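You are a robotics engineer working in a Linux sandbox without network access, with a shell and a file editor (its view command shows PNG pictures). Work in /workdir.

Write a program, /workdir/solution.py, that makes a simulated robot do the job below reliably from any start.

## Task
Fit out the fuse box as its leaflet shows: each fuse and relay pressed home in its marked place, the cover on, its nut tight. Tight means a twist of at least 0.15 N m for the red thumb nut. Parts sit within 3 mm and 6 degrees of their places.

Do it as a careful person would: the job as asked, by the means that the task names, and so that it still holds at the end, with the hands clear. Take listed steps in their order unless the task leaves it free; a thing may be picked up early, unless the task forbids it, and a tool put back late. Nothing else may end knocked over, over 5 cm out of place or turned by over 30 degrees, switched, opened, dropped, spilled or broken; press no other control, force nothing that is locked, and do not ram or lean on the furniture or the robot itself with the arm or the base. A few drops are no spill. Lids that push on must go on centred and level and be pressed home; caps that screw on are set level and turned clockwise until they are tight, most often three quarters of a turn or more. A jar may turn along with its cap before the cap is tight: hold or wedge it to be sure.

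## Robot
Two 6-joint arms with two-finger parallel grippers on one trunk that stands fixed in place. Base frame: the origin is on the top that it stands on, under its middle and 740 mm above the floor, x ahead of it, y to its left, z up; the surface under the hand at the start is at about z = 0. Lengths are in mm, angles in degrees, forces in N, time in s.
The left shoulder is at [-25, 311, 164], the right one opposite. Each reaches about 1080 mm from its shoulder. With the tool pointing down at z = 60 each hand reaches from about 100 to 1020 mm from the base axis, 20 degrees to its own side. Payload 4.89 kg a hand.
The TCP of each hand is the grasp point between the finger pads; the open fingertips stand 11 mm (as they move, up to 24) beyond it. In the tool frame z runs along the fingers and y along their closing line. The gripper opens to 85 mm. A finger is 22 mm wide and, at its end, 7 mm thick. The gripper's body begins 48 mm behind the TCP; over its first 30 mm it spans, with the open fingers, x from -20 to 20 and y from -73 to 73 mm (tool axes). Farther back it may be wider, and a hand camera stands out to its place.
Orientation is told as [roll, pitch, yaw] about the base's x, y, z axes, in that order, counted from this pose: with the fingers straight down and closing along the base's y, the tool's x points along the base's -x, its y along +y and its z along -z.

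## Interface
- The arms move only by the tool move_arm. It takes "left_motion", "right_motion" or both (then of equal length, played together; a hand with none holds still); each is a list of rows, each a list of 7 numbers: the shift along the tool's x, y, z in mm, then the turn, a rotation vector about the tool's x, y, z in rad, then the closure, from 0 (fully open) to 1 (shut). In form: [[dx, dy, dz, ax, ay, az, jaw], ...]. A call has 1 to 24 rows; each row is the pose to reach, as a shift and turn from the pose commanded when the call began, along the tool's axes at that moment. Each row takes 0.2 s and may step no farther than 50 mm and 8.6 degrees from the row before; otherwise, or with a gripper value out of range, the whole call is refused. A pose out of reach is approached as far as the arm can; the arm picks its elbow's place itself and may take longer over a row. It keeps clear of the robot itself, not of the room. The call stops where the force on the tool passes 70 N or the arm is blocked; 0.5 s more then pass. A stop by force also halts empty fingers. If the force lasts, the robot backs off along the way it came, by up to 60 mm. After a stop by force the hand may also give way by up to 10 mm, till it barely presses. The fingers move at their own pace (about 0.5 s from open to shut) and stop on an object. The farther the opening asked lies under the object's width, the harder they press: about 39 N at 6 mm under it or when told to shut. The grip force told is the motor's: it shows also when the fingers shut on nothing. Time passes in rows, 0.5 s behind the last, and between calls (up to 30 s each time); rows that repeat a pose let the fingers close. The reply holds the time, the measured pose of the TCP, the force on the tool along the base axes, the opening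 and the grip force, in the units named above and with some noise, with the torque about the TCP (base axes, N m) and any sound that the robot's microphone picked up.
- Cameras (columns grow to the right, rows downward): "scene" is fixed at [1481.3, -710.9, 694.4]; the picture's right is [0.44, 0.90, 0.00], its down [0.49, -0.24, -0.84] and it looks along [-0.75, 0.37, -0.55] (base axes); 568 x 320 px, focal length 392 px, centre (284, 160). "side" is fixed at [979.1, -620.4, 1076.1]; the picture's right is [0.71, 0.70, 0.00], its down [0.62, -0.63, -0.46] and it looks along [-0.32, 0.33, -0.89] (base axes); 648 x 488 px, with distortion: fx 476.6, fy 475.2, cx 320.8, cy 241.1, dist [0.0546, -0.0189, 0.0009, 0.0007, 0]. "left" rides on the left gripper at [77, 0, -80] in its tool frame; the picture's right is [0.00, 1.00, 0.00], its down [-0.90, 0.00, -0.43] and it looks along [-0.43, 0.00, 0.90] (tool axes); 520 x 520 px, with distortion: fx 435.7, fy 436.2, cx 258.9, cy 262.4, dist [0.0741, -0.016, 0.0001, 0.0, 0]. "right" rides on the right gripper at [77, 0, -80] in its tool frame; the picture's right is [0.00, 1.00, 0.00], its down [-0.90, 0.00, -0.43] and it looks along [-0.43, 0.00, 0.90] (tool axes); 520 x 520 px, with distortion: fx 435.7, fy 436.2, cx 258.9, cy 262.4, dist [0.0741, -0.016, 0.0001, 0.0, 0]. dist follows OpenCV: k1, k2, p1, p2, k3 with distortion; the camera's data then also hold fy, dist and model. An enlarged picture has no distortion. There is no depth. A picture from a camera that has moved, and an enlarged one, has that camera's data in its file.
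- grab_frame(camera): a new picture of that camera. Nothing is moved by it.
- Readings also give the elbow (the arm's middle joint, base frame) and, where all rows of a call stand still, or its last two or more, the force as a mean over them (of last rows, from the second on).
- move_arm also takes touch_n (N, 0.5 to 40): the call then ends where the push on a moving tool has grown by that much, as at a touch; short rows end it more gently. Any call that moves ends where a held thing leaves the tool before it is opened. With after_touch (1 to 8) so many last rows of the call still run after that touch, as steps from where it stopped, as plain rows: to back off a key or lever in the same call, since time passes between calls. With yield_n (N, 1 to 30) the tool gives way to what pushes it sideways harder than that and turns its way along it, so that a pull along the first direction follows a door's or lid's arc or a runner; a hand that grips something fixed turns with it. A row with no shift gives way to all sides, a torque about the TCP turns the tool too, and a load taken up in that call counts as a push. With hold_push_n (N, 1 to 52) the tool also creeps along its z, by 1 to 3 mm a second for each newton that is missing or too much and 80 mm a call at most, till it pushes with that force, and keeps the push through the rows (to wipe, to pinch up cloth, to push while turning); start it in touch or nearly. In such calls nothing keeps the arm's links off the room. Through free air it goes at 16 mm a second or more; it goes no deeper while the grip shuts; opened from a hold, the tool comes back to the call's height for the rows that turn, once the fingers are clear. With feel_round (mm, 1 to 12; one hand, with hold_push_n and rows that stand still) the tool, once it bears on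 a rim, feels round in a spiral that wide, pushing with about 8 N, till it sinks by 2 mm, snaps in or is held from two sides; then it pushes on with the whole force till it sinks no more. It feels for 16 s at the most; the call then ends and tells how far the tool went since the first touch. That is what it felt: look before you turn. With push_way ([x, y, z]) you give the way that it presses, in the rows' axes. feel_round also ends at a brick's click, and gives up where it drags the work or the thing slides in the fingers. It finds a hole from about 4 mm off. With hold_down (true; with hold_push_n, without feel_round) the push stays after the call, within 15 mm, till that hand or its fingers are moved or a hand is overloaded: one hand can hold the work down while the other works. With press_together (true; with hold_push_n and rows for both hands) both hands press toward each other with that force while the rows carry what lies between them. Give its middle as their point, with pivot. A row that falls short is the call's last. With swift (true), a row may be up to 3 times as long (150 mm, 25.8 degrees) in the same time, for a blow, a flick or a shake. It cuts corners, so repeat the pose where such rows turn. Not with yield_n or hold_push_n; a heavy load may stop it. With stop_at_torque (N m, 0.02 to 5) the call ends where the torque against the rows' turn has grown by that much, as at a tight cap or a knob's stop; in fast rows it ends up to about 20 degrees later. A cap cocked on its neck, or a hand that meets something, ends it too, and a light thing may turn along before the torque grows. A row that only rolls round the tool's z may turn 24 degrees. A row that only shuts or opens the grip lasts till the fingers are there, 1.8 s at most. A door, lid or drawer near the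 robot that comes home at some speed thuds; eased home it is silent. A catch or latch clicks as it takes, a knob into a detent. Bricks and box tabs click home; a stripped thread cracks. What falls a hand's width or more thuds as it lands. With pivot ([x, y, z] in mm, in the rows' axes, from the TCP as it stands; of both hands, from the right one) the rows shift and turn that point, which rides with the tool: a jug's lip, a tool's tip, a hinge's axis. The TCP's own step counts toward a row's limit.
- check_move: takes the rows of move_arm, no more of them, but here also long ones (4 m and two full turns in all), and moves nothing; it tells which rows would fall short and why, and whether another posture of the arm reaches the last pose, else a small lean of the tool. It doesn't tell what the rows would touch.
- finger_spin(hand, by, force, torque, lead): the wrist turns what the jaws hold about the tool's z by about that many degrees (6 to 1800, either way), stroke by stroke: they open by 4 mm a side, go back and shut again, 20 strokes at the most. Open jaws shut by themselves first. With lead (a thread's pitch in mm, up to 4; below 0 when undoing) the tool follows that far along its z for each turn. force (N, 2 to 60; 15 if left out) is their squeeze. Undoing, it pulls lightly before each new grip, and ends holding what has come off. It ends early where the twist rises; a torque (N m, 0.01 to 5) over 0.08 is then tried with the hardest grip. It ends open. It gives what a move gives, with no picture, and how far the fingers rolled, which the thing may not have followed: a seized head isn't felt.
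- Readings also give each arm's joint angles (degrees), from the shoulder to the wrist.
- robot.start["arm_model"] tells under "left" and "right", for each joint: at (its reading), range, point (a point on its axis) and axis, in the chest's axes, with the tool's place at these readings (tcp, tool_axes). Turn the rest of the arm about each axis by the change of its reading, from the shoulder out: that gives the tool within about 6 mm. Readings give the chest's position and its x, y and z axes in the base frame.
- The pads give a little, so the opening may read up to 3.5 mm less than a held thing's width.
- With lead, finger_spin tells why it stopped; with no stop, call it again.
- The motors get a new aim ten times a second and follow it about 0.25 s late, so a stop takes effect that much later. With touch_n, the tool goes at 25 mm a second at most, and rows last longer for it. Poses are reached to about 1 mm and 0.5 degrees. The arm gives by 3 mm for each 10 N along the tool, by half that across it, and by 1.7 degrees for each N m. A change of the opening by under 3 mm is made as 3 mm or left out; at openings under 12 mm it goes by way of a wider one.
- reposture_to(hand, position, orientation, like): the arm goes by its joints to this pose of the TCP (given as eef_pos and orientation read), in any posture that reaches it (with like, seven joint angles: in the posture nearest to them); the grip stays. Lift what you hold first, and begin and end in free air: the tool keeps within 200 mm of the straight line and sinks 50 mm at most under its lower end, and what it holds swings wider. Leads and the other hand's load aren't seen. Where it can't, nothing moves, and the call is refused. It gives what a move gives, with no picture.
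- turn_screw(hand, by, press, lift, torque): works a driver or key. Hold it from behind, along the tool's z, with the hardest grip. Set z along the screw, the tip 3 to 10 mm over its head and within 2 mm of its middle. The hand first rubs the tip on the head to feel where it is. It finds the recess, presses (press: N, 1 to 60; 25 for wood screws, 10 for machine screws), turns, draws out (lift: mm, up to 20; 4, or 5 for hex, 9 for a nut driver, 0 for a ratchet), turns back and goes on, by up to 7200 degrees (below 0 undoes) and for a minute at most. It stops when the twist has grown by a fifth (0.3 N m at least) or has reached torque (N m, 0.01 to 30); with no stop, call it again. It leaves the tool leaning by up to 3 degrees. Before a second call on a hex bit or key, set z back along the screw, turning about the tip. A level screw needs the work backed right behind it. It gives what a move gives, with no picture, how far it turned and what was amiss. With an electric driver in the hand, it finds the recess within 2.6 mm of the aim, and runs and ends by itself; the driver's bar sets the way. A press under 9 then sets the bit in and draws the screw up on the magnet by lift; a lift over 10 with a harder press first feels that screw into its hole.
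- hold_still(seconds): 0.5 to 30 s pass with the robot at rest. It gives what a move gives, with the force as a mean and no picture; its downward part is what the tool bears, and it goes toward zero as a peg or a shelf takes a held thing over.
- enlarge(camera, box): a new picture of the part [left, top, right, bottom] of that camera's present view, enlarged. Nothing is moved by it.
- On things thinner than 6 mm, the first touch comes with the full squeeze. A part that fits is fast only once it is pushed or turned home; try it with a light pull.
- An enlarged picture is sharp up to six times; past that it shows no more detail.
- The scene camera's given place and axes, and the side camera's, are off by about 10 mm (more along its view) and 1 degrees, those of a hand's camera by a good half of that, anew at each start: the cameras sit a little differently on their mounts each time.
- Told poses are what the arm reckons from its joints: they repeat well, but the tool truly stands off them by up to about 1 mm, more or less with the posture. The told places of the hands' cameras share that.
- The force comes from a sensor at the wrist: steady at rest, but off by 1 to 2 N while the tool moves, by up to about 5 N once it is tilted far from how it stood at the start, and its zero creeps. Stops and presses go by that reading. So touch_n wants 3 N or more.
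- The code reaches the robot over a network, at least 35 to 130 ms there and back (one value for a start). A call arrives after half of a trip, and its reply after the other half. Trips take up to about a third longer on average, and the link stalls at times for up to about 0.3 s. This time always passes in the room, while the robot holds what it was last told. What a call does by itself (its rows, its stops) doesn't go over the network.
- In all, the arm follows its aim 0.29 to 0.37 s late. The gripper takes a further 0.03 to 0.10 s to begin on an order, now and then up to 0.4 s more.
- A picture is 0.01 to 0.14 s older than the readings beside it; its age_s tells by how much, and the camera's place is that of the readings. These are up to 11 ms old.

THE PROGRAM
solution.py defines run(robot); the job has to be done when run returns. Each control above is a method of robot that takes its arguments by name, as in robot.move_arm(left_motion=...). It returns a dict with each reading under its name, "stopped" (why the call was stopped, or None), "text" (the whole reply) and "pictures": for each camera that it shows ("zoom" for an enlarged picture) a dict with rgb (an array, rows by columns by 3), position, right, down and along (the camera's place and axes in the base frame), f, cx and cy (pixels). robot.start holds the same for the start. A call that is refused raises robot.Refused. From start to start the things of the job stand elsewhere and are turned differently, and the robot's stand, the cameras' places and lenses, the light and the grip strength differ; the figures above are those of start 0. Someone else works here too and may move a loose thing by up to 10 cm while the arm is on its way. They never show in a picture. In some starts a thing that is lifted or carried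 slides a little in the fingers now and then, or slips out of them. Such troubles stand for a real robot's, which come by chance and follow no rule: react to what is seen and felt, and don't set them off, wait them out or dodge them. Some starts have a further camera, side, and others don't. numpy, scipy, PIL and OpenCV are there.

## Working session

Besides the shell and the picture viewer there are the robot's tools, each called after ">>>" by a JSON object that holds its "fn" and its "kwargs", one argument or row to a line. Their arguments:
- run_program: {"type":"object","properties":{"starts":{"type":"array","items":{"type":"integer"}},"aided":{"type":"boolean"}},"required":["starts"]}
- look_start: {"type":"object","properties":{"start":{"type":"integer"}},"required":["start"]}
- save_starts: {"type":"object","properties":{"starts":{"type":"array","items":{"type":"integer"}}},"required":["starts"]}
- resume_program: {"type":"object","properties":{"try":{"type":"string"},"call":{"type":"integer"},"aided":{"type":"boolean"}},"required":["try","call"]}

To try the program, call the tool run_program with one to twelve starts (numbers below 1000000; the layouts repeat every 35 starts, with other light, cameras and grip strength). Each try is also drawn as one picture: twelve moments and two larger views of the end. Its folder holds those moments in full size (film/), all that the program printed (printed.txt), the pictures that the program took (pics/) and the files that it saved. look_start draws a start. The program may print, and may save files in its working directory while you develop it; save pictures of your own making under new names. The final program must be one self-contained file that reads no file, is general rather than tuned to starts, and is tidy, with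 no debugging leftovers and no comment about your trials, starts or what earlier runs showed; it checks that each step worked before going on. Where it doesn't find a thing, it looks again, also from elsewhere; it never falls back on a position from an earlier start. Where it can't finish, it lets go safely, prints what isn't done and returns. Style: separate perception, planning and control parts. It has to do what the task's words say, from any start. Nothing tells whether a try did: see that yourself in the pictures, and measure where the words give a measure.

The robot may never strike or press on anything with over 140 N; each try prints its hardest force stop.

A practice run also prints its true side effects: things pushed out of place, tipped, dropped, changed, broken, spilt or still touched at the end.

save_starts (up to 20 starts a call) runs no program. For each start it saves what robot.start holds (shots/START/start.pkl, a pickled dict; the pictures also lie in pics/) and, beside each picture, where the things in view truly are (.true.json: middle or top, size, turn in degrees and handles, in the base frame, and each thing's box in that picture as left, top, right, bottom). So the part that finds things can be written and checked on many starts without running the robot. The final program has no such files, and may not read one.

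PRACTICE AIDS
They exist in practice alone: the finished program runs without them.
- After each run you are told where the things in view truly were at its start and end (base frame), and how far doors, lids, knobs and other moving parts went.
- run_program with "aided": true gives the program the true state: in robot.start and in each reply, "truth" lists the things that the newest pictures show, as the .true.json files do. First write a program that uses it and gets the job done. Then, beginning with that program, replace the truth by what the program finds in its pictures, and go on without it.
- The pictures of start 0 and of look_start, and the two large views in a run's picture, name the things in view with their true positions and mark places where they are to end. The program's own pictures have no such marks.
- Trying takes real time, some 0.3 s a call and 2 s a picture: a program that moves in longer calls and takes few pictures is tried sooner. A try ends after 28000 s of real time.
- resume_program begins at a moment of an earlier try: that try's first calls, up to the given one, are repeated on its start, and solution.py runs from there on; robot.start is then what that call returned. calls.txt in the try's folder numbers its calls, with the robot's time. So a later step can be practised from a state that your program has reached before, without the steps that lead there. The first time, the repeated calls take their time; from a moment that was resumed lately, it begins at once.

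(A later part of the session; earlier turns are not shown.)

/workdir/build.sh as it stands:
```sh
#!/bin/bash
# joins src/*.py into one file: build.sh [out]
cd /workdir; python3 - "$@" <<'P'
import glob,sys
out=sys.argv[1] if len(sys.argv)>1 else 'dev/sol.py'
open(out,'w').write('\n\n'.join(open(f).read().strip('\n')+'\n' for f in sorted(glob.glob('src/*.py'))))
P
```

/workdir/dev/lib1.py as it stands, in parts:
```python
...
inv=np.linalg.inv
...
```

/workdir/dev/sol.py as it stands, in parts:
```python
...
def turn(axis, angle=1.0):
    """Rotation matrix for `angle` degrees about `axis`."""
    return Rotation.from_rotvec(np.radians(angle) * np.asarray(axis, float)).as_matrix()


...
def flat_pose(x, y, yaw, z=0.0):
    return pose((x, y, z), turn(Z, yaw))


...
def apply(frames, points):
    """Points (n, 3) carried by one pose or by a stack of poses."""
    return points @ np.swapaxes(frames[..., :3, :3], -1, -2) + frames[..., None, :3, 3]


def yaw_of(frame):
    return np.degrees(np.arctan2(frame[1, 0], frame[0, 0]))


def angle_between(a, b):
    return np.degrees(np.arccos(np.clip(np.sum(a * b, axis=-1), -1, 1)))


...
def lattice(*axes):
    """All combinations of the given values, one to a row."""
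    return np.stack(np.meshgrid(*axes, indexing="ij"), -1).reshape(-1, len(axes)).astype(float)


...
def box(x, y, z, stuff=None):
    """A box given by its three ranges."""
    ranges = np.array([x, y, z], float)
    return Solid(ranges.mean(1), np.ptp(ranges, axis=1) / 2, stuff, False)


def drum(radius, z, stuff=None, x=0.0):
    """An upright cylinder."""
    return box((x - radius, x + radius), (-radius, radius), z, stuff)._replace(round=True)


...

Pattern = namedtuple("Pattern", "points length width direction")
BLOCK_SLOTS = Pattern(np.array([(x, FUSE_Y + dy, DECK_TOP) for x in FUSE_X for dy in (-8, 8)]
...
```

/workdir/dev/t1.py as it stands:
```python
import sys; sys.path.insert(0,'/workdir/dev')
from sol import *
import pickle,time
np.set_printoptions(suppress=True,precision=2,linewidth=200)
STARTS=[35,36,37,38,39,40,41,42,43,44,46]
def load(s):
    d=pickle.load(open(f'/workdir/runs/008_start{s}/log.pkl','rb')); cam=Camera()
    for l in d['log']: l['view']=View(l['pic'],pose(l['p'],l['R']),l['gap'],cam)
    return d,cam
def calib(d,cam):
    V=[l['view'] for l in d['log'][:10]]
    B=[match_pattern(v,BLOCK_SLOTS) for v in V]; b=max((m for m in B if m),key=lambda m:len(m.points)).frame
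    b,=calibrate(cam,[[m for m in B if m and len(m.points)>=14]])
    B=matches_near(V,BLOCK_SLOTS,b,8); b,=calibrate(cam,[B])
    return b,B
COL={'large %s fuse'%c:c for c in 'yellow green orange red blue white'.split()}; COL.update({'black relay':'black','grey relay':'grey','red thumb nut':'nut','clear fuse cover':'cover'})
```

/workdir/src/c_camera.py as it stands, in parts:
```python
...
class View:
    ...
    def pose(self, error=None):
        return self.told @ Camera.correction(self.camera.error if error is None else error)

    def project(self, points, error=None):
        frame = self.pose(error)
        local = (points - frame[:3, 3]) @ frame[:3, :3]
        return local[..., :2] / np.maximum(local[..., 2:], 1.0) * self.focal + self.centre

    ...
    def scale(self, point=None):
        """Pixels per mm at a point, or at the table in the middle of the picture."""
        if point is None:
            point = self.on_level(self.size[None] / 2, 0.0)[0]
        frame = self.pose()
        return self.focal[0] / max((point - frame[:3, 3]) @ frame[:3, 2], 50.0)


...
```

View /workdir/v/t.png

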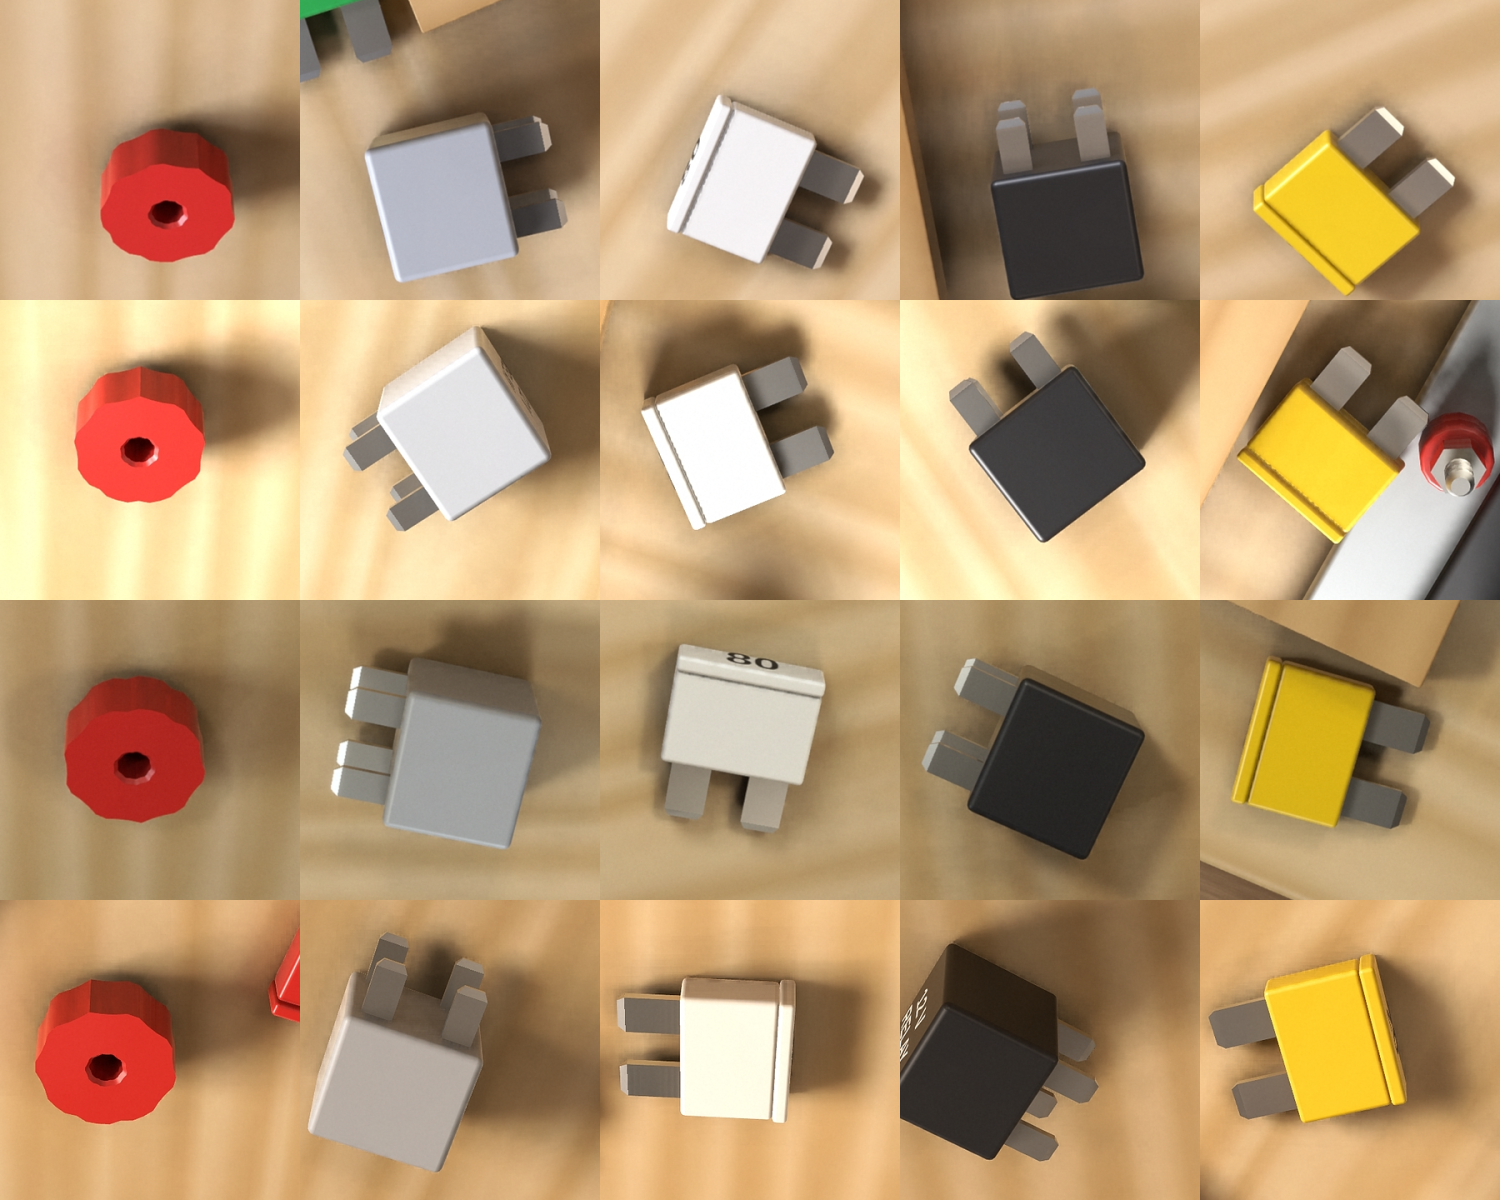

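```bash
cd /workdir
cat > src/b_shapes.py <<'E'
# ======================================================================
# Shapes: what is known about the things of the job and about the hand
# ======================================================================

Solid = namedtuple("Solid", "frame half stuff round")


def box(x, y, z, stuff=None):
    """A box given by its three ranges."""
    ranges = np.array([x, y, z], float)
    return Solid(pose(ranges.mean(1)), np.ptp(ranges, axis=1) / 2, stuff, False)


def drum(radius, z, stuff=None, x=0.0):
    """An upright cylinder."""
    return box((x - radius, x + radius), (-radius, radius), z, stuff)._replace(round=True)


def around(middle, size):
    return middle - size / 2, middle + size / 2


def cells(half, step):
    """Middles of the equal cells, at most `step` long, that fill -half..half."""
    count = max(1, int(np.ceil(2 * half / step)))
    return (np.arange(count) + 0.5) * 2 * half / count - half


def surface_samples(solid, step):
    """Rim samples (point and the two faces' normals) and face samples (point, normal) of a solid."""
    rims, faces = [], []
    if solid.round:
        for angle in cells(np.pi, step / solid.half[0]):
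            out = np.array([np.cos(angle), np.sin(angle), 0])
            faces.append((0.99 * solid.half * out, out))
            for end in (Z, -Z):
                rims.append((solid.half * (out + end), out, end))
                faces.append((solid.half * (0.75 * out + end), end))
    else:
        for axis, first, second in ((X, Y, Z), (Y, Z, X), (Z, X, Y)):
            for a, b in itertools.product((first, -first), (second, -second)):
                if solid.half @ axis > 1.5:
                    rims += [(solid.half * (a + b) + s * axis, a, b) for s in cells(solid.half @ axis, step)]
            if min(solid.half @ first, solid.half @ second) > 1.5:
                faces += [(solid.half * normal + s * first + t * second, normal) for normal in (axis, -axis)
                          for s in cells(solid.half @ first, 1.5 * step) for t in cells(solid.half @ second, 1.5 * step)]
    placed = [np.array(samples) @ solid.frame[:3, :3].T for samples in (rims, faces)]
    for samples in placed:
        samples[:, 0] += solid.frame[:3, 3]
    return placed


class Shape:
    """A rigid thing made of solids, its body first. Solids of a named stuff are looked for in pictures."""

    def __init__(self, solids, step):
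        self.solids, self.body = solids, solids[0]
        self.stuffs = list(dict.fromkeys(solid.stuff for solid in solids if solid.stuff))
        rims, faces, rim_stuff, face_stuff = [], [], [], []
        for solid in solids:
            if solid.stuff:
                for samples, store, stuffs in zip(surface_samples(solid, step), (rims, faces), (rim_stuff, face_stuff)):
                    others = Solids([other for other in solids if other is not solid])
                    samples = samples[others.distance(samples[:, 0] + 0.3 * samples[:, 1:].sum(1)) > 0]
                    store.append(samples)
                    stuffs += [self.stuffs.index(solid.stuff)] * len(samples)
        self.rims, self.faces = np.concatenate(rims).astype(np.float32), np.concatenate(faces).astype(np.float32)
        self.rim_stuff, self.face_stuff = np.array(rim_stuff), np.array(face_stuff)
        self.middle = self.body.frame[:3, 3]

    def at(self, frame):
        return [solid._replace(frame=frame @ solid.frame) for solid in self.solids]

    def middle_at(self, frame):
        return apply(frame, self.middle[None])[..., 0, :]


class Solids:
    """Solids standing in the room, for questions of distance, sight and support."""

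    def __init__(self, solids):
        solids = list(solids) or [box((0, 1), (0, 1), (-1e5, 1 - 1e5))]
        self.inverse = inv(np.array([solid.frame for solid in solids]))
        self.half = np.array([solid.half for solid in solids])[:, None]
        self.round = np.array([solid.round for solid in solids])

    def distance(self, points):
        """Signed distance of each point to the nearest solid."""
        local = apply(self.inverse, points.reshape(-1, 3))
        beyond = abs(local) - self.half
        beyond[self.round, :, 0] = norm(local[self.round, :, :2], axis=-1) - self.half[self.round, :, 0]
        beyond[self.round, :, 1] = -np.inf
        outside = np.sqrt(np.square(np.maximum(beyond, 0)).sum(-1))
        return (outside + np.minimum(beyond.max(-1), 0)).min(0).reshape(points.shape[:-1])

    def first_hit(self, starts, ends, shrink=0.0):
        """Share of the way from start to end at which a solid is first met; 1 where none is."""
        start = apply(self.inverse, np.atleast_2d(starts))
        way = apply(self.inverse, ends) - start
        way[way == 0] = 1e-9
        half = np.maximum(self.half * np.where(self.round[:, None, None], (0.8, 0.8, 1), 1) - shrink, 0.05)
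        low, high = (-half - start) / way, (half - start) / way
        entry, leave = np.minimum(low, high).max(-1), np.maximum(low, high).min(-1)
        return np.where((entry < leave) & (leave > 0) & (entry < 1), np.maximum(entry, 0), 1.0).min(0)

    def height(self, places):
        """Height of the highest solid over each place on the table."""
        feet = np.c_[places[:, :2], np.zeros(len(places))]
        return 400 * (1 - self.first_hit(feet + 400 * Z, feet))


def fuse_shape(colour):
    blades = [box(around(0, 1.6), around(y, 8), (-11.5, 0), "metal") for y in (-8, 8)]
    return Shape([box(around(0, 9.2), around(0, 29), (0, 22), colour)] + blades, 4.0)


def relay_shape(colour):
    blades = [box(around(x, 1.2), around(y, 6.3), (-10.5, 0), "metal") for x in (-8.5, 8.5) for y in (-8, 8)]
    return Shape([box(around(0, 27.8), around(0, 27.8), (0, 26), colour)] + blades, 4.0)


def easel_shape():
    """A leaflet: a base plate, a board leaning back from its front edge, and the space between them."""
    slope = np.degrees(np.arctan2(265, 193))
    board = Solid(pose((0, 0, 132.5), turn(X, slope)), np.array([210, np.hypot(265, 193) / 2, 1.0]), "pale", False)
    return Shape([box(around(0, 420), around(0, 193), (0, 1), "pale"), board,
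                  box(around(0, 300), (0, 96), (1, 130))], 16.0)


DECK_TOP, SHOULDER_TOP, STUD_TOP, STAND_TOP = 34.0, 15.0, 93.0, 18.0
FUSE_X, FUSE_Y = 27.0 * (np.arange(6) - 2.5), -24.0
RELAY_X, RELAY_Y = (-40.0, 40.0), 22.0

BLOCK = Shape([box(around(0, 176), around(0, 88), (SHOULDER_TOP, DECK_TOP), "metal"),
               box(around(0, 200), (-65, 55), (4, SHOULDER_TOP), "metal"),
               box(around(0, 250), around(0, 150), (0, 4), "metal"),
               box(around(0, 192), (-64, -46), (SHOULDER_TOP, SHOULDER_TOP + 0.2), "pale"),
               drum(3, (DECK_TOP, STUD_TOP))]
              + [drum(radius, (4, top), x=x) for x in (-114, 114) for radius, top in ((8, 22), (3, 32))], 10.0)
STAND = Shape([box(around(0, 110), around(0, 244), (0, STAND_TOP), "wood")], 10.0)
COVER = Shape([drum(18, (55, 67), "dark"), box(around(0, 184), around(0, 96), (0, 55), "tinted")], 7.0)
NUT = Shape([drum(13.7, (2, 15), "red"), drum(8, (0, 2))], 3.5)
EASEL = easel_shape()

Pattern = namedtuple("Pattern", "points length width direction")
BLOCK_SLOTS = Pattern(np.array([(x, FUSE_Y + dy, DECK_TOP) for x in FUSE_X for dy in (-8, 8)]
                               + [(x + dx, RELAY_Y + dy, DECK_TOP) for x in RELAY_X
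                                  for dx in (-8.5, 8.5) for dy in (-8, 8)]), 9.2, 2.4, 90.0)
STAND_SLOTS = Pattern(lattice([26.5], [-100, -60, -20, 20, 60, 100], [STAND_TOP]), 27.0, 3.8, 0.0)
STAND_POCKETS = lattice([-28], [-45, 45], [STAND_TOP])

# A part's frame: z from the blades' roots to the head, y along the width of the blades.
# Its seat is that frame when it is home, in the block's frame.
Part = namedtuple("Part", "name kind shape seat")
FUSES = [Part(f"{name} fuse", "fuse", fuse_shape("pale" if name == "white" else name), pose((x, FUSE_Y, DECK_TOP)))
         for name, x in zip(("yellow", "green", "orange", "red", "blue", "white"), FUSE_X)]
RELAYS = [Part(f"{name} relay", "relay", relay_shape(stuff), pose((x, RELAY_Y, DECK_TOP)))
          for name, stuff, x in zip(("black", "grey"), ("dark", "pale"), RELAY_X)]
LID = Part("cover", "cover", COVER, pose((0, 0, SHOULDER_TOP)))
THUMB_NUT = Part("thumb nut", "nut", NUT, pose((0, 0, STUD_TOP)))
PARTS = FUSES + RELAYS + [LID, THUMB_NUT]        # in the leaflet's order

# The ways in which each kind of part can rest on a flat top: its axes, and the height of its origin.
LYING, ON_EDGE, ON_HEAD = turn(Y, -90), turn(X, 90), turn(X, 180)
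RESTS = {"fuse": [(LYING, 4.6), (ON_EDGE, 14.5), (ON_HEAD, 22.0)],
         "relay": [(LYING, 14.0), (ON_EDGE, 14.0), (ON_HEAD, 26.0), (np.eye(3), 11.0)],
         "cover": [(np.eye(3), 0.0)],
         "nut": [(np.eye(3), 0.0), (ON_EDGE, 13.7)]}

FULL_GAP = 85.3


def fingertip(gap):
    """How far the fingertips stand beyond the TCP."""
    return float(np.interp(gap, [0, 13, 30, 43, 60, 85], [23.2, 23.5, 22.7, 21.3, 18.2, 10.5]))


def finger_solids(gap):
    """The fingers and their links in the tool's frame, as far as the hand camera can see them."""
    tip, solids = fingertip(gap), []
    for side in (-1, 1):
        for depth, width, near, far in ((7, 22, 0, 38), (13, 22, 8, 45), (31, 27, 45, 60)):
            solids.append(box(around(0, width), sorted(side * (gap / 2 + np.array([0, depth]))), (tip - far, tip - near)))
    return solids
E
cat > src/d_fitting.py <<'E'
# ======================================================================
# Perception: fitting shapes to pictures
# ======================================================================

# Shares of red, green and blue in the things' colours under white light.
HUES = {"yellow": (0.50, 0.42, 0.08), "orange": (0.58, 0.32, 0.10), "red": (0.66, 0.18, 0.16),
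        "green": (0.19, 0.55, 0.26), "blue": (0.16, 0.29, 0.55), "grey": (0.335, 0.335, 0.33),
        "wood": (0.42, 0.34, 0.24), "floor": (0.51, 0.30, 0.19)}


def ramp(values, zero, one):
    return np.clip((values - zero) / (one - zero), 0, 1)


def cached(function):
    """Keeps what is worked out from a picture with that picture."""
    def lookup(view, *arguments):
        key = (function.__name__,) + arguments
        if key not in view.cache:
            view.cache[key] = function(view, *arguments)
        return view.cache[key]
    return lookup


@cached
def balanced(view):
    """The picture in units of the block's grey."""
    return cv2.GaussianBlur((view.rgb / view.camera.white).astype(np.float32), (0, 0), 0.7) + 0.04


@cached
def hue_shares(view):
    colours = balanced(view)
    hues = colours / colours.sum(-1, keepdims=True)
    fits = np.array([np.exp(-np.square(hues - np.float32(hue)).sum(-1) / (2 * 0.045 ** 2)) for hue in HUES.values()])
    return dict(zip(HUES, fits / (fits.sum(0) + 1e-6)))


@cached
def likeness(view, stuff):
    """How much each pixel looks like that stuff, from 0 to 1."""
    colours, shares = balanced(view), hue_shares(view)
    light = colours.mean(-1)
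    warmth = (colours[..., 0] - colours[..., 2]) / (3 * light)
    plain = shares["grey"] + shares["wood"]
    if stuff == "tinted":
        return plain * ramp(warmth, 0.15, 0.09)
    if stuff == "wood":
        return (shares["wood"] + shares["floor"] * ramp(light, 0.6, 1.0) + shares["grey"]) * ramp(warmth, 0.06, 0.11)
    if stuff in shares:
        return shares[stuff] * ramp(light, 0.2, 0.45)
    neutral = plain * ramp(warmth, 0.12, 0.05)
    return neutral * {"metal": 1, "dark": ramp(light, 1.0, 0.75), "pale": ramp(light, 0.75, 1.1)}[stuff]


@cached
def unhidden(view):
    """1 where the picture shows the room, 0 where it shows the fingers or nothing."""
    mask = view.filled.astype(np.uint8)
    for solid in finger_solids(view.gap):
        corners = apply(view.tool @ solid.frame, lattice(*[(-half - 1, half + 1) for half in solid.half]))
        cv2.fillConvexPoly(mask, cv2.convexHull(np.int32(np.clip(view.project(corners), -9999, 9999))), 0)
    return mask.astype(np.float32)


@cached
def layers(view, stuffs, blur, past_fingers):
    """Two images to probe: tones that step at edges, and the stuffs' likeness with the visible area."""
    red, green, blue = np.log(balanced(view)).transpose(2, 0, 1)
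    gain = 5.0 if "tinted" in stuffs else 1.5
    tones = np.dstack([(red + green + blue) / 3, gain * (red - blue), gain * (green - (red + blue) / 2)])
    marks = np.dstack([likeness(view, stuffs[0]), likeness(view, stuffs[-1]),
                       view.filled if past_fingers else unhidden(view)])
    return [cv2.GaussianBlur(np.float32(image), (0, 0), blur) for image in (tones, marks)]


def probe(image, pixels):
    return cv2.remap(image, np.float32(pixels), None, cv2.INTER_LINEAR, borderValue=0)


class Fit:
    """Rates poses of a shape by how well its faces and edges agree with some pictures."""

    def __init__(self, shape, views, others=(), held=False):
        self.shape, self.views, self.others, self.held = shape, views, list(others), held
        self.in_sight = [(1, 1)] * len(views)

    def note_hidden(self, frame):
        """Leaves out the samples that other solids hide while the shape is near this pose."""
        own = [solid for solid in self.shape.at(frame) if solid.stuff not in ("tinted", None)]
        solids = Solids(self.others + own)
        self.in_sight = [[solids.first_hit(view.pose()[:3, 3], apply(frame, samples[:, 0]), 0.7) >= 1
                          for samples in (self.shape.rims, self.shape.faces)] for view in self.views]

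    def rate(self, frames, reach):
        """A rating up to about 2.5 for each pose; edges are felt over `reach` mm."""
        if len(frames) > 1000:
            return np.concatenate([self.rate(frames[at:at + 1000], reach) for at in range(0, len(frames), 1000)])
        sums = sum(self.tally(frames, reach, view, *sight) for view, sight in zip(self.views, self.in_sight))
        body, second, outside, edges = sums[0::2] / (sums[1::2] + 3)
        return body + 0.5 * second - 0.7 * outside + 1.2 * edges

    def tally(self, frames, reach, view, rim_sight, face_sight):
        shape, eye = self.shape, view.pose()
        local = np.float32(inv(eye) @ frames)
        eyes = np.float32(apply(inv(frames), eye[None, :3, 3])[:, 0])
        span = max(1.0, reach * view.scale(shape.middle_at(frames[0])))
        tones, marks = layers(view, tuple(shape.stuffs), 2 ** round(np.log2(0.5 * span)), self.held)

        def pixels(points):
            spots = apply(local, points)
            return spots[..., :2] / np.maximum(spots[..., 2:], 1) * np.float32(view.focal) + np.float32(view.centre)

        def facing(points, normals):
            return np.float32(eyes @ normals.T > np.sum(points * normals, -1))

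        points, normals = shape.faces.transpose(1, 0, 2)
        seen = probe(marks, pixels(points))
        upward = np.maximum(frames[:, 2, :3] @ normals.T, 0)
        weights = facing(points, normals) * face_sight * seen[..., 2] * (0.25 + 0.75 * upward)
        terms = [(seen[..., index], weights * (shape.face_stuff == index)) for index in (0, 1)]

        points, first, second = shape.rims.transpose(1, 0, 2)
        middles = pixels(points)
        along = pixels(points + np.cross(first, second)) - middles
        across = along[..., ::-1] * np.float32((span, -span)) / (norm(along, axis=-1, keepdims=True) + 1e-6)
        first_seen, second_seen = facing(points, first), facing(points, second)
        outline = first_seen - second_seen
        across *= np.where(outline == 0, np.float32(1), outline)[..., None]
        beyond = probe(marks, middles + across)
        step = norm(probe(tones, middles + across) - probe(tones, middles - across), axis=-1)
        weights = rim_sight * (beyond[..., 2] > 0.9)
        terms.append((np.where(shape.rim_stuff == 0, beyond[..., 0], beyond[..., 1]), weights * abs(outline)))
        terms.append((step / (step + 0.3), weights * (abs(outline) + 0.5 * first_seen * second_seen)))
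        return np.array([total for values, weights in terms for total in ((values * weights).sum(1), weights.sum(1))])

    def refine(self, frame, freedoms, reach, finest=0.5):
        """The best pose near `frame` and its rating. Each freedom is a shift and a turn, of a likely size."""
        random = np.random.default_rng(0)
        count = len(freedoms)
        pivot = self.shape.middle_at(frame)

        def moved(amounts):
            steps = amounts @ freedoms
            return pose(pivot + steps[..., :3], turn(steps[..., 3:])) @ pose(-pivot) @ frame

        mean, scatter = np.zeros(count), np.eye(count)
        for number, width in enumerate(np.geomspace(reach, finest, 5 + count)):
            if number % 3 == 0:
                self.note_hidden(moved(mean))
            trials = random.multivariate_normal(mean, scatter, 30 * count + 10)
            best = trials[np.argsort(-self.rate(moved(trials), width))[:3 * count + 3]]
            mean = best.mean(0)
            scatter = 0.3 * scatter + 0.7 * np.cov(best.T).reshape(count, count) + np.eye(count) * (0.1 * width / reach) ** 2
        return moved(mean), float(self.rate(moved(mean)[None], finest)[0])


def sliding(shift, angle):
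    """The freedoms of a thing on a level top."""
    return np.diag([shift, shift, 0, 0, 0, angle])[[0, 1, 5]]


def floating(shift, angle):
    return np.diag([shift] * 3 + [angle] * 3)
E
cat > src/e_finding.py <<'E'
# ======================================================================
# Perception: finding the things
# ======================================================================


def learn_white(camera, matches):
    """Takes the bare deck beside the block's slots as the camera's neutral grey."""
    spots = lattice([-20, -12, 12, 20], [-4, 10, 20, 30], [DECK_TOP])
    readings = [probe(match.view.rgb, match.view.project(apply(match.frame, spots))[None])[0] for match in matches]
    readings = np.concatenate(readings).astype(float)
    camera.white = np.median(readings[readings.min(1) > 0], axis=0)


def sample_views(views, points, stuff, blockers):
    """Likeness of the points to a stuff in each view, and whether that view has them in sight."""
    values, sight = [], []
    for view in views:
        pixels = view.project(points)[None]
        chunks = [pixels[:, at:at + 30000] for at in range(0, len(points), 30000)]
        values.append(np.hstack([probe(likeness(view, stuff), chunk) for chunk in chunks])[0])
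        sight.append(np.hstack([probe(unhidden(view), chunk) for chunk in chunks])[0] > 0.9)
    return np.array(values), np.array(sight)


def likely_spots(part, views, supports, centre, radius, count):
    """Places within `radius` of `centre` where the pictures show a patch of the part's colour."""
    step = 4.0
    xs, ys = (np.arange(middle - half, middle + half, step) for middle, half in zip(centre, np.broadcast_to(radius, 2)))
    places = lattice(xs, ys, [0])
    places[:, 2] = np.minimum(supports.height(places), 70) + {"fuse": 9, "relay": 26, "nut": 14, "cover": 65}[part.kind]
    values, sight = sample_views(views, places, part.shape.body.stuff, None)
    shown = np.float32((values * sight).sum(0) / (sight.sum(0) + 0.3)).reshape(len(xs), len(ys))
    patches = cv2.blur(shown, (5, 5)) - 0.8 * cv2.blur(shown, (15, 15))
    peaks = np.flatnonzero((patches == cv2.dilate(patches, np.ones((7, 7)))) & (patches > 0.1))
    return places[peaks[np.argsort(-patches.ravel()[peaks])[:count]]]


def resting_poses(part, place, levels):
    """Poses in which the part could rest with its body over `place`, in one group for each way of resting."""
    for level in levels:
        sunk = [(np.eye(3), 0.0)] if part.kind in ("fuse", "relay") and level in (STAND_TOP, DECK_TOP) else []
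        for axes, height in RESTS[part.kind] + sunk:
            rest = pose((*-(axes @ part.shape.middle)[:2], level + height), axes)
            upright = abs(axes[2, 2]) > 0.9
            yaws = [0] if upright and part.kind == "nut" else np.arange(0, 180 if upright else 360, 15)
            trials = lattice(place[0] + np.array([-6, -2, 2, 6]), place[1] + np.array([-6, -2, 2, 6]), [0], yaws)
            yield pose(trials[:, :3], turn(trials[:, 3:] * Z)) @ rest


def best_views(views, point, count, blockers):
    """The views that show a point largest."""
    def size(view):
        pixel = view.project(point[None])
        clear = blockers.first_hit(view.pose()[:3, 3], point[None] + 8 * Z, 1.0)[0] >= 1
        inside = np.all(abs(pixel - view.size / 2) < view.size / 2 - 12 * view.scale(point))
        return view.scale(point) * clear * inside * probe(unhidden(view), pixel[None])[0, 0]
    sizes = np.array([size(view) for view in views])
    return [views[index] for index in np.argsort(-sizes)[:count] if sizes[index] > 0]


Sighting = namedtuple("Sighting", "frame rating")


def fit_part(part, views, place, others):
    """The part's best pose near a place, whichever way it rests there."""
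    solids = Solids(others)
    views = best_views(views, place, 4, solids)
    if not views:
        return None
    ring = place + lattice([-9, 0, 9], [-9, 0, 9], [0])
    levels = {level for level in np.round(solids.height(ring)) if level < 70}
    fit = Fit(part.shape, views[:3], others)
    rough = []
    for frames in resting_poses(part, place, levels):
        ratings = fit.rate(frames, 3.0)
        rough.append(Sighting(frames[ratings.argmax()], ratings.max()))
    rough.sort(key=lambda sighting: -sighting.rating)
    fit = Fit(part.shape, views, others)
    fine = [Sighting(*fit.refine(frame, sliding(2.5, 7), 2.5, 0.8)) for frame, rating in rough[:3]
            if rating > max(0.7, rough[0].rating - 0.3)]
    if not fine:
        return None
    level = max(fine, key=lambda sighting: sighting.rating)
    if len(views) < 2 or part.kind == "cover":
        return level
    tilted = Sighting(*fit.refine(level.frame, floating(2.0, 7), 2.0, 0.8))
    return tilted if tilted.rating > level.rating + 0.06 else level
E
./build.sh; cd dev
cat >> t1.py <<'E'
TN={p.name:{'fuse':'large '+p.name,'relay':p.name,'cover':'clear fuse cover','nut':'red thumb nut'}[p.kind] for p in PARTS}
def err(part,F,t):
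    c=apply(F,np.array([[0,0,{'fuse':5,'relay':7.5,'nut':7.5,'cover':33.5}[part.kind]]]))[0]
    tilt=angle_between(F[:3,2],Z)
    yaw=np.degrees(np.arctan2(-F[1,2],-F[0,2])) if t['tilt']>30 else yaw_of(F)
    m=360 if t['tilt']>30 else 180
    return c-t['centre'],0 if part.kind=='nut' else (yaw-t['yaw']+m/2)%m-m/2,tilt-t['tilt']
def draw(view,shape,F,zoom=1,col=(255,0,255),im=None):
    if im is None: im=cv2.resize(view.rgb,None,fx=zoom,fy=zoom,interpolation=cv2.INTER_CUBIC)
    e=apply(inv(F),view.pose()[None,:3,3])[0]; p,a,b=shape.rims.transpose(1,0,2)
    vis=(((e-p)*a).sum(1)>0)|(((e-p)*b).sum(1)>0)
    for u in view.project(apply(F,p[vis].astype(float))): cv2.circle(im,tuple(np.int32(np.clip((u+.5)*zoom-.5,-999,9999)*4)),4,col,-1,cv2.LINE_AA,2)
    return im
E
cat > t4.py <<'E'
from t1 import *
for s in [int(a) for a in sys.argv[1:]] or STARTS:
    d,cam=load(s); t=d['truth']; b,B=calib(d,cam); learn_white(cam,B); V=[l['view'] for l in d['log'][:8]]
    others=BLOCK.at(b)+STAND.at(flat_pose(*t['fuse stand']['centre'][:2],0))
    for k in ('fuse box leaflet','model boat leaflet'): others+=EASEL.at(flat_pose(*t[k]['centre'][:2],t[k]['yaw']))
    print(s)
    for p in PARTS:
        t0=time.time()
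        spots=likely_spots(p,V,Solids(others),(760,-330),(400,240),6)
        S=[fit_part(p,V,q,others) for q in spots]; R=[0 if x is None else x.rating for x in S]; k=int(np.argmax(R))
        e=err(p,S[k].frame,t[TN[p.name]])
        print('  %12s'%p.name,e[0].round(1),'%5.1f %5.1f'%e[1:],np.array(R),'%.1fs'%(time.time()-t0))
E
python3 t4.py 35 41 43
```

```text
35
   yellow fuse [-0.1 -1.3  0.6]   0.1   2.0 [1.47 1.06] 1.5s
    green fuse [ 0.4 -1.5  0.6]   0.2   2.0 [1.64] 0.7s
   orange fuse [-0.1 -1.9  0.6]   1.1   2.0 [1.59 0.88] 1.2s
      red fuse [-0.4 -1.7  0.6]   1.7   2.0 [1.7  1.26 1.34] 1.4s
     blue fuse [ 0.3 -2.5  0.6]  -1.8   2.0 [1.62 0.83 0.83] 1.4s
    white fuse [ 0.3 -1.7  0.6]   2.5   2.0 [1.47 1.31 1.21 1.24 1.18 1.11] 2.9s
   black relay [-0.4 -1.6  0. ]  -0.8  -0.0 [1.22 1.05 1.   0.9  1.2  1.  ] 3.3s
    grey relay [ 0.5 -1.9  0. ]   2.4  -0.0 [1.38 1.31 1.2  1.12 1.02 1.06] 4.4s
         cover [-0.5 -1.2 -0.5]   1.4   0.0 [1.58 1.08 1.06 1.   0.71 0.54] 1.4s
     thumb nut [ 0.8 -1.2 -0.5]   0.0   0.0 [1.2  1.59 1.17] 0.8s
41
   yellow fuse [ 0.8 -1.1  1.2] -93.3   3.1 [1.57 0.78] 1.5s
    green fuse [ 1.8 -1.1  0.6]   4.0   2.0 [1.63] 0.5s
   orange fuse [ 0.6 -0.8  0.6]   0.5   2.0 [1.59] 0.6s
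      red fuse [ 1.3 -1.4  0.6]  -0.3   2.0 [1.17 1.41] 0.8s
     blue fuse [ 1.1 -0.2  5.5]  -1.0   3.7 [1.68 1.02 0.85] 1.2s
    white fuse [ 1.3 -0.8  0.6]   0.9   2.0 [1.52 1.21 1.25 1.26 1.22 1.2 ] 2.6s
   black relay [ 0.7 -0.3  0. ]  -0.0  -0.0 [1.4  0.89 1.09 0.98 0.99 0.92] 2.8s
    grey relay [-29.5  80.3  -8.7]  84.0   0.4 [1.34 1.32 1.2  1.06 1.02 1.12] 4.2s
         cover [ 2.5 -1.  -0.5]  -0.6   0.0 [1.58 0.67 1.07 1.17 1.   0.  ] 0.7s
     thumb nut [ 2.  -0.3 -0.5]   0.0   0.0 [1.58 1.12] 0.4s
43
   yellow fuse [-0.1  1.9  0.6]   1.2   2.0 [1.67 1.05] 1.5s
    green fuse [-0.4  1.8  0.6]  -0.8   2.0 [1.67] 0.5s
   orange fuse [-0.8  2.1  0.6]   0.2   2.0 [1.67 0.83] 0.8s
      red fuse [0.3 2.1 0.6]  -0.5   2.0 [1.12 1.66 0.95 0.  ] 1.2s
     blue fuse [-0.8  1.2  0.6]   0.0   2.0 [1.77 0.8 ] 1.0s
    white fuse [-0.6  2.3  0.6]  -0.8   2.0 [1.52 1.14 1.25 1.22 1.25 1.27] 2.5s
   black relay [-0.2  1.6  0. ]  -0.9  -0.0 [1.46 1.18 1.1  1.05 1.03 0.9 ] 4.1s
    grey relay [0.3 2.1 0. ]   2.1  -0.0 [1.32 1.44 1.2  1.16 1.15 1.18] 4.0s
         cover [-0.3  2.5 -0.5]   0.3   0.0 [1.69 0.94 0.7  0.98 1.07 0.9 ] 1.2s
     thumb nut [ 0.2  1.4 -0.5]   0.0   0.0 [1.57 1.25 0.94 0.  ] 0.7s
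```

```bash
cd /workdir; python3 - <<'E'
s=open('src/d_fitting.py').read()
s=s.replace('''    """Two images to probe: tones that step at edges, and the stuffs' likeness with the visible area."""''','''    """Two images to probe: tones that step at edges; the stuffs' likeness, the visible area and the roughness."""''')
s=s.replace('''    marks = np.dstack([likeness(view, stuffs[0]), likeness(view, stuffs[-1]),
                       view.filled if past_fingers else unhidden(view)])
    return [cv2.GaussianBlur(np.float32(image), (0, 0), blur) for image in (tones, marks)]
''','''    tones = cv2.GaussianBlur(np.float32(tones), (0, 0), blur)
    slope = 2 * blur * np.hypot(*norm(np.gradient(tones, axis=(0, 1)), axis=-1))
    marks = np.dstack([likeness(view, stuffs[0]), likeness(view, stuffs[-1]),
                       view.filled if past_fingers else unhidden(view), slope / (slope + 0.15)])
    return tones, cv2.GaussianBlur(np.float32(marks), (0, 0), blur)
''')
s=s.replace('''        body, second, outside, edges = sums[0::2] / (sums[1::2] + 3)
        return body + 0.5 * second - 0.7 * outside + 1.2 * edges
''','''        body, second, rough, outside, edges = self.terms = sums[0::2] / (sums[1::2] + 3)
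        return body + 0.5 * second - 0.7 * outside + 2.0 * edges - 1.0 * rough
''')
s=s.replace('''for index in (0, 1)]

        points, first''','''for index in (0, 1)]
        terms.append((seen[..., 3], terms[0][1]))

        points, first''')
open('src/d_fitting.py','w').write(s)
E
./build.sh; cd dev
cat > t4.py <<'E'
from t1 import *
ims=[]
for s in [int(a) for a in sys.argv[1:]] or STARTS:
    d,cam=load(s); t=d['truth']; b,B=calib(d,cam); learn_white(cam,B); V=[l['view'] for l in d['log'][:8]]
    others=BLOCK.at(b)+STAND.at(flat_pose(*t['fuse stand']['centre'][:2],0))
    for k in ('fuse box leaflet','model boat leaflet'): others+=EASEL.at(flat_pose(*t[k]['centre'][:2],t[k]['yaw']))
    print(s)
    for p in PARTS:
        t0=time.time()
        spots=likely_spots(p,V,Solids(others),(760,-330),(400,240),6)
        S=sorted([x for x in [fit_part(p,V,q,others) for q in spots] if x],key=lambda x:-x.rating)
        e=err(p,S[0].frame,t[TN[p.name]])
        def terms(x):
            f=Fit(p.shape,best_views(V,p.shape.middle_at(x.frame),4,Solids(others)),others); f.note_hidden(x.frame); f.rate(x.frame[None],.8); return f.terms[:,0]
        def near(x):
            c=p.shape.middle_at(x.frame); k=min(t,key=lambda k:norm(c[:2]-t[k]['centre'][:2])); return k[-10:] if norm(c[:2]-t[k]['centre'][:2])<20 else c.round().astype(int)
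        if p.name in('white fuse','black relay','grey relay') or abs(e[1])>6 or norm(e[0])>4 or (len(S)>1 and S[0].rating-S[1].rating<.3):
            print('  %12s'%p.name,e[0].round(1),'%5.1f %5.1f'%e[1:],' | '.join('%.2f %s %s'%(x.rating,terms(x),near(x)) for x in S[:2]))
        if abs(e[1])>6 or norm(e[0])>4:
            c=p.shape.middle_at(S[0].frame)
            for v in best_views(V,c,2,Solids(others)):
                u=(v.project(c[None])[0]*3).astype(int); im=np.pad(draw(v,p.shape,S[0].frame,3),((120,120),(120,120),(0,0))); ims.append(im[u[1]:u[1]+240,u[0]:u[0]+240])
ims+=[np.zeros((240,240,3),np.uint8)]*(-len(ims)%6)
if ims: cv2.imwrite('../v/t.png',np.vstack([np.hstack(ims[i:i+6]) for i in range(0,len(ims),6)])[...,::-1])
E
time python3 t4.py
```

```text
35
    white fuse [-0.1 -1.8  0.6]   0.4   2.0 1.68 [0.92 0.72 0.2  0.64 0.52] white fuse | 1.44 [0.88 0.77 0.19 0.68 0.39] grey relay
   black relay [-0.4 -1.7  0. ]  -0.7  -0.0 1.29 [0.62 0.44 0.29 0.22 0.45] lack relay | 1.03 [0.93 0.83 0.16 0.88 0.23] [1168 -203   17]
    grey relay [ 0.1 -1.8  0. ]   1.4  -0.0 1.53 [0.81 0.7  0.24 0.55 0.5 ] grey relay | 1.26 [0.79 0.66 0.3  0.4  0.36] white fuse
36
    white fuse [ 0.4 -0.2  0.6]  -0.4   2.0 1.66 [0.92 0.81 0.18 0.76 0.52] white fuse | 1.37 [0.89 0.83 0.25 0.58 0.34] [ 970 -279    7]
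   black relay [144.2  34.6 -12.3]  14.4 104.0 1.15 [0.7  0.59 0.3  0.49 0.39] [ 766 -241   12] | 1.00 [0.42 0.   0.46 0.02 0.51] lack relay
    grey relay [ 0.1 -0.8  0. ]   4.0  -0.0 1.51 [0.85 0.84 0.21 0.61 0.44] grey relay | 1.39 [0.78 0.68 0.25 0.52 0.39] white fuse
     thumb nut [ 0.7  1.5 -0.5]   0.0   0.0 1.38 [0.8  0.   0.48 0.09 0.56]  thumb nut | 1.26 [0.82 0.   0.33 0.31 0.49] e red fuse
37
    white fuse [-0.5  1.3  0.6]   0.1   2.0 1.69 [0.91 0.89 0.18 0.79 0.54] white fuse | 1.37 [0.91 0.86 0.15 0.76 0.36] [ 738 -279    5]Traceback (most recent call last):
  File "/workdir/dev/t4.py", line 18, in <module>
    print('  %12s'%p.name,e[0].round(1),'%5.1f %5.1f'%e[1:],' | '.join('%.2f %s %s'%(x.rating,terms(x),near(x)) for x in S[:2]))
                                                            ~~~~~~~~~~^^^^^^^^^^^^^^^^^^^^^^^^^^^^^^^^^^^^^^^^^^^^^^^^^^^^^^^^^
  File "/workdir/dev/t4.py", line 18, in <genexpr>
    print('  %12s'%p.name,e[0].round(1),'%5.1f %5.1f'%e[1:],' | '.join('%.2f %s %s'%(x.rating,terms(x),near(x)) for x in S[:2]))
                                                                                              ~~~~~^^^
  File "/workdir/dev/t4.py", line 14, in terms
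    f=Fit(p.shape,best_views(V,p.shape.middle_at(x.frame),4,Solids(others)),others); f.note_hidden(x.frame); f.rate(x.frame[None],.8); return f.terms[:,0]
                                                                                                             ~~~~~~^^^^^^^^^^^^^^^^^^
  File "/workdir/dev/sol.py", line 522, in rate
    body, second, rough, outside, edges = self.terms = sums[0::2] / (sums[1::2] + 3)
                                                       ~~~~^^^^^^
TypeError: 'int' object is not subscriptable

real	0m51.815s
user	0m47.392s
sys	0m2.030s
```

View /workdir/v/t.png

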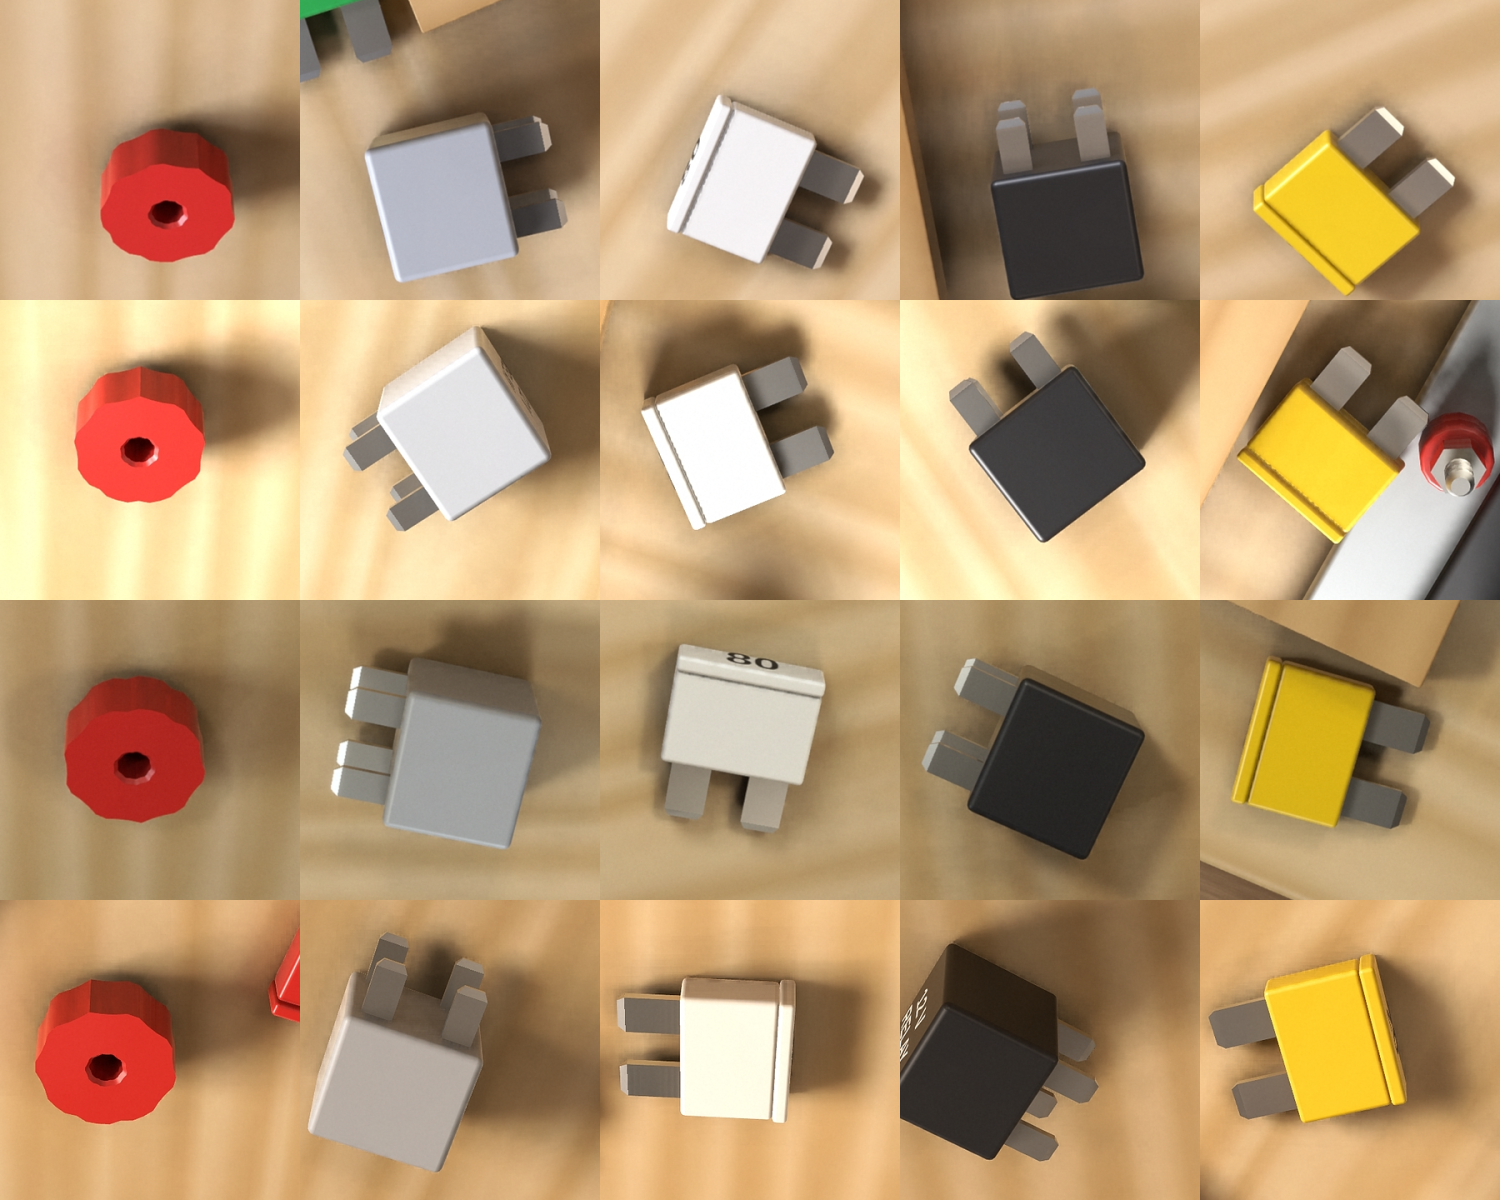

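```bash
cd /workdir; python3 - <<'E'
s=open('src/d_fitting.py').read()
s=s.replace("np.float32((span, -span))","np.float32((-span, span))")
s=s.replace('''    neutral = plain * ramp(warmth, 0.12, 0.05)
    return neutral * {"metal": 1, "dark": ramp(light, 1.0, 0.75), "pale": ramp(light, 0.75, 1.1)}[stuff]
''','''    if stuff == "dark":
        return plain * ramp(warmth, 0.19, 0.11) * ramp(light, 0.95, 0.7)
    return plain * ramp(warmth, 0.12, 0.05) * (ramp(light, 0.75, 1.1) if stuff == "pale" else 1)
''')
s=s.replace("return body + 0.5 * second - 0.7 * outside + 2.0 * edges - 1.0 * rough","return np.sqrt(body) * (0.3 + 2.0 * edges) + 0.4 * second - 0.7 * outside - 0.6 * rough")
open('src/d_fitting.py','w').write(s)
s=open('src/e_finding.py').read()
s=s.replace("max(0.7, rough[0].rating - 0.3)","max(0.3, rough[0].rating - 0.3)")
open('src/e_finding.py','w').write(s)
s=open('dev/t4.py').read()
s=s.replace("f.note_hidden(x.frame); f.rate","\n            if not f.views: return 0\n            f.note_hidden(x.frame); f.rate")
s=s.replace("if p.name in('white fuse','black relay','grey relay') or abs","if S[0].rating<1.2 or abs")
open('dev/t4.py','w').write(s)
E
./build.sh; cd dev; export OMP_NUM_THREADS=1 OPENBLAS_NUM_THREADS=1; time python3 t4.py
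```

```text
35
   black relay [-0.4 -1.6  0. ]  -1.0  -0.0 0.89 [0.63 0.44 0.29 0.1  0.45] lack relay | 0.48 [0.58 0.54 0.25 0.45 0.31] [ 755 -224   18]
    grey relay [ 0.1 -1.8  0. ]   1.3  -0.0 1.16 [0.81 0.7  0.24 0.21 0.5 ] grey relay | 1.01 [0.82 0.65 0.29 0.13 0.41] white fuse
36
   black relay [ 0.1  0.9 -0.5] -89.1   0.0 0.71 [0.55 0.   0.48 0.   0.53] lack relay | 0.59 [0.68 0.67 0.33 0.49 0.37] [ 766 -238   18]
    grey relay [ 0.6 -0.9  0. ]  -1.0  -0.0 1.17 [0.83 0.87 0.25 0.2  0.46] grey relay | 1.05 [0.79 0.55 0.25 0.15 0.4 ] white fuse
     thumb nut [ 0.1  1.6 -0.5]   0.0   0.0 1.01 [0.81 0.   0.46 0.   0.56]  thumb nut | 0.87 [0.77 0.   0.37 0.1  0.51] e red fuse
37
38
   black relay [ 2.6 -1.3  0. ]  -0.6  -0.0 0.98 [0.47 0.89 0.33 0.17 0.49] lack relay | 0.83 [0.89 0.59 0.25 0.33 0.36] [1116 -240   24]
    grey relay [ 1.4 -0.3  0. ]  -0.3  -0.0 1.28 [0.91 0.91 0.16 0.29 0.49] grey relay | 1.02 [0.77 0.8  0.31 0.14 0.42] white fuse
39
   orange fuse [1.3 0.5 0.6]   0.3   2.0 1.16 [0.51 0.86 0.36 0.06 0.6 ] range fuse
   black relay [-0.3  0.7  0. ]  -1.0  -0.0 1.10 [0.58 0.91 0.31 0.14 0.52] lack relay | 1.04 [0.95 0.65 0.26 0.33 0.47] [ 773 -266    8]
    grey relay [1.4 0.5 0. ]  -0.6  -0.0 1.13 [0.84 0.78 0.22 0.21 0.45] grey relay | 0.69 [0.74 0.6  0.19 0.4  0.37] [ 749 -212   11]
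40
   orange fuse [-0.3  1.2  0.6]  -0.0   2.0 1.03 [0.48 0.76 0.39 0.06 0.57] range fuse
   black relay [-0.9  1.3  0. ]   0.1  -0.0 1.16 [0.74 0.82 0.32 0.14 0.5 ] lack relay | 0.64 [0.76 0.76 0.25 0.43 0.3 ] [1107 -297   23]
    grey relay [-1.1 -0.2  0. ]  73.8  -0.0 1.10 [0.82 0.9  0.2  0.31 0.44] grey relay | 0.90 [0.73 0.72 0.29 0.13 0.37] white fuse
     thumb nut [-0.5  0.9 -0.5]   0.0   0.0 1.23 [0.9  0.   0.46 0.   0.64]  thumb nut | 0.94 [0.83 0.   0.36 0.12 0.53] e red fuse
41
   yellow fuse [ 0.9 -0.8  0.2] -91.6   2.4 1.32 [0.75 0.63 0.43 0.08 0.65] ellow fuse
      red fuse [ 1.2 -1.2  0.6]  -0.6   2.0 1.07 [0.68 0.46 0.37 0.06 0.55] e red fuse | 0.70 [0.73 0.   0.45 0.11 0.46]  thumb nut
   black relay [ 0.8 -0.2  0. ]   0.0  -0.0 1.11 [0.66 0.89 0.34 0.18 0.52] lack relay | 0.65 [0.52 0.72 0.25 0.36 0.36] [ 759 -220   14]
    grey relay [ 2.2 -1.2  0. ]   0.0  -0.0 1.11 [0.82 0.91 0.22 0.35 0.47] grey relay | 1.01 [0.73 0.79 0.32 0.12 0.42] white fuse
42
43
   black relay [0.  1.6 0. ]  -0.8  -0.0 1.12 [0.73 0.72 0.36 0.1  0.51] lack relay | 0.77 [0.88 0.69 0.28 0.49 0.33] [1118 -286   22]
         cover [-0.1  1.5 -0.5]  -0.2   0.0 1.32 [0.94 0.89 0.32 0.17 0.51] fuse cover | 1.32 [0.94 0.89 0.32 0.17 0.51] fuse cover
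44
   orange fuse [1.7 0.5 0.6]  -0.6   2.0 1.17 [0.48 0.78 0.42 0.04 0.64] range fuse
46
   black relay [ 0.5 -0.4  0. ]  -0.2  -0.0 1.13 [0.72 0.75 0.31 0.09 0.49] lack relay | 0.69 [0.9  0.16 0.23 0.38 0.39] [1093 -244   24]
    grey relay [ 0.9 -0.5  0. ]  -0.5  -0.0 1.09 [0.85 0.33 0.2  0.11 0.48] grey relay | 0.95 [0.74 0.8  0.26 0.19 0.39] white fuse
real	3m10.947s
user	3m6.483s
sys	0m3.510s
```

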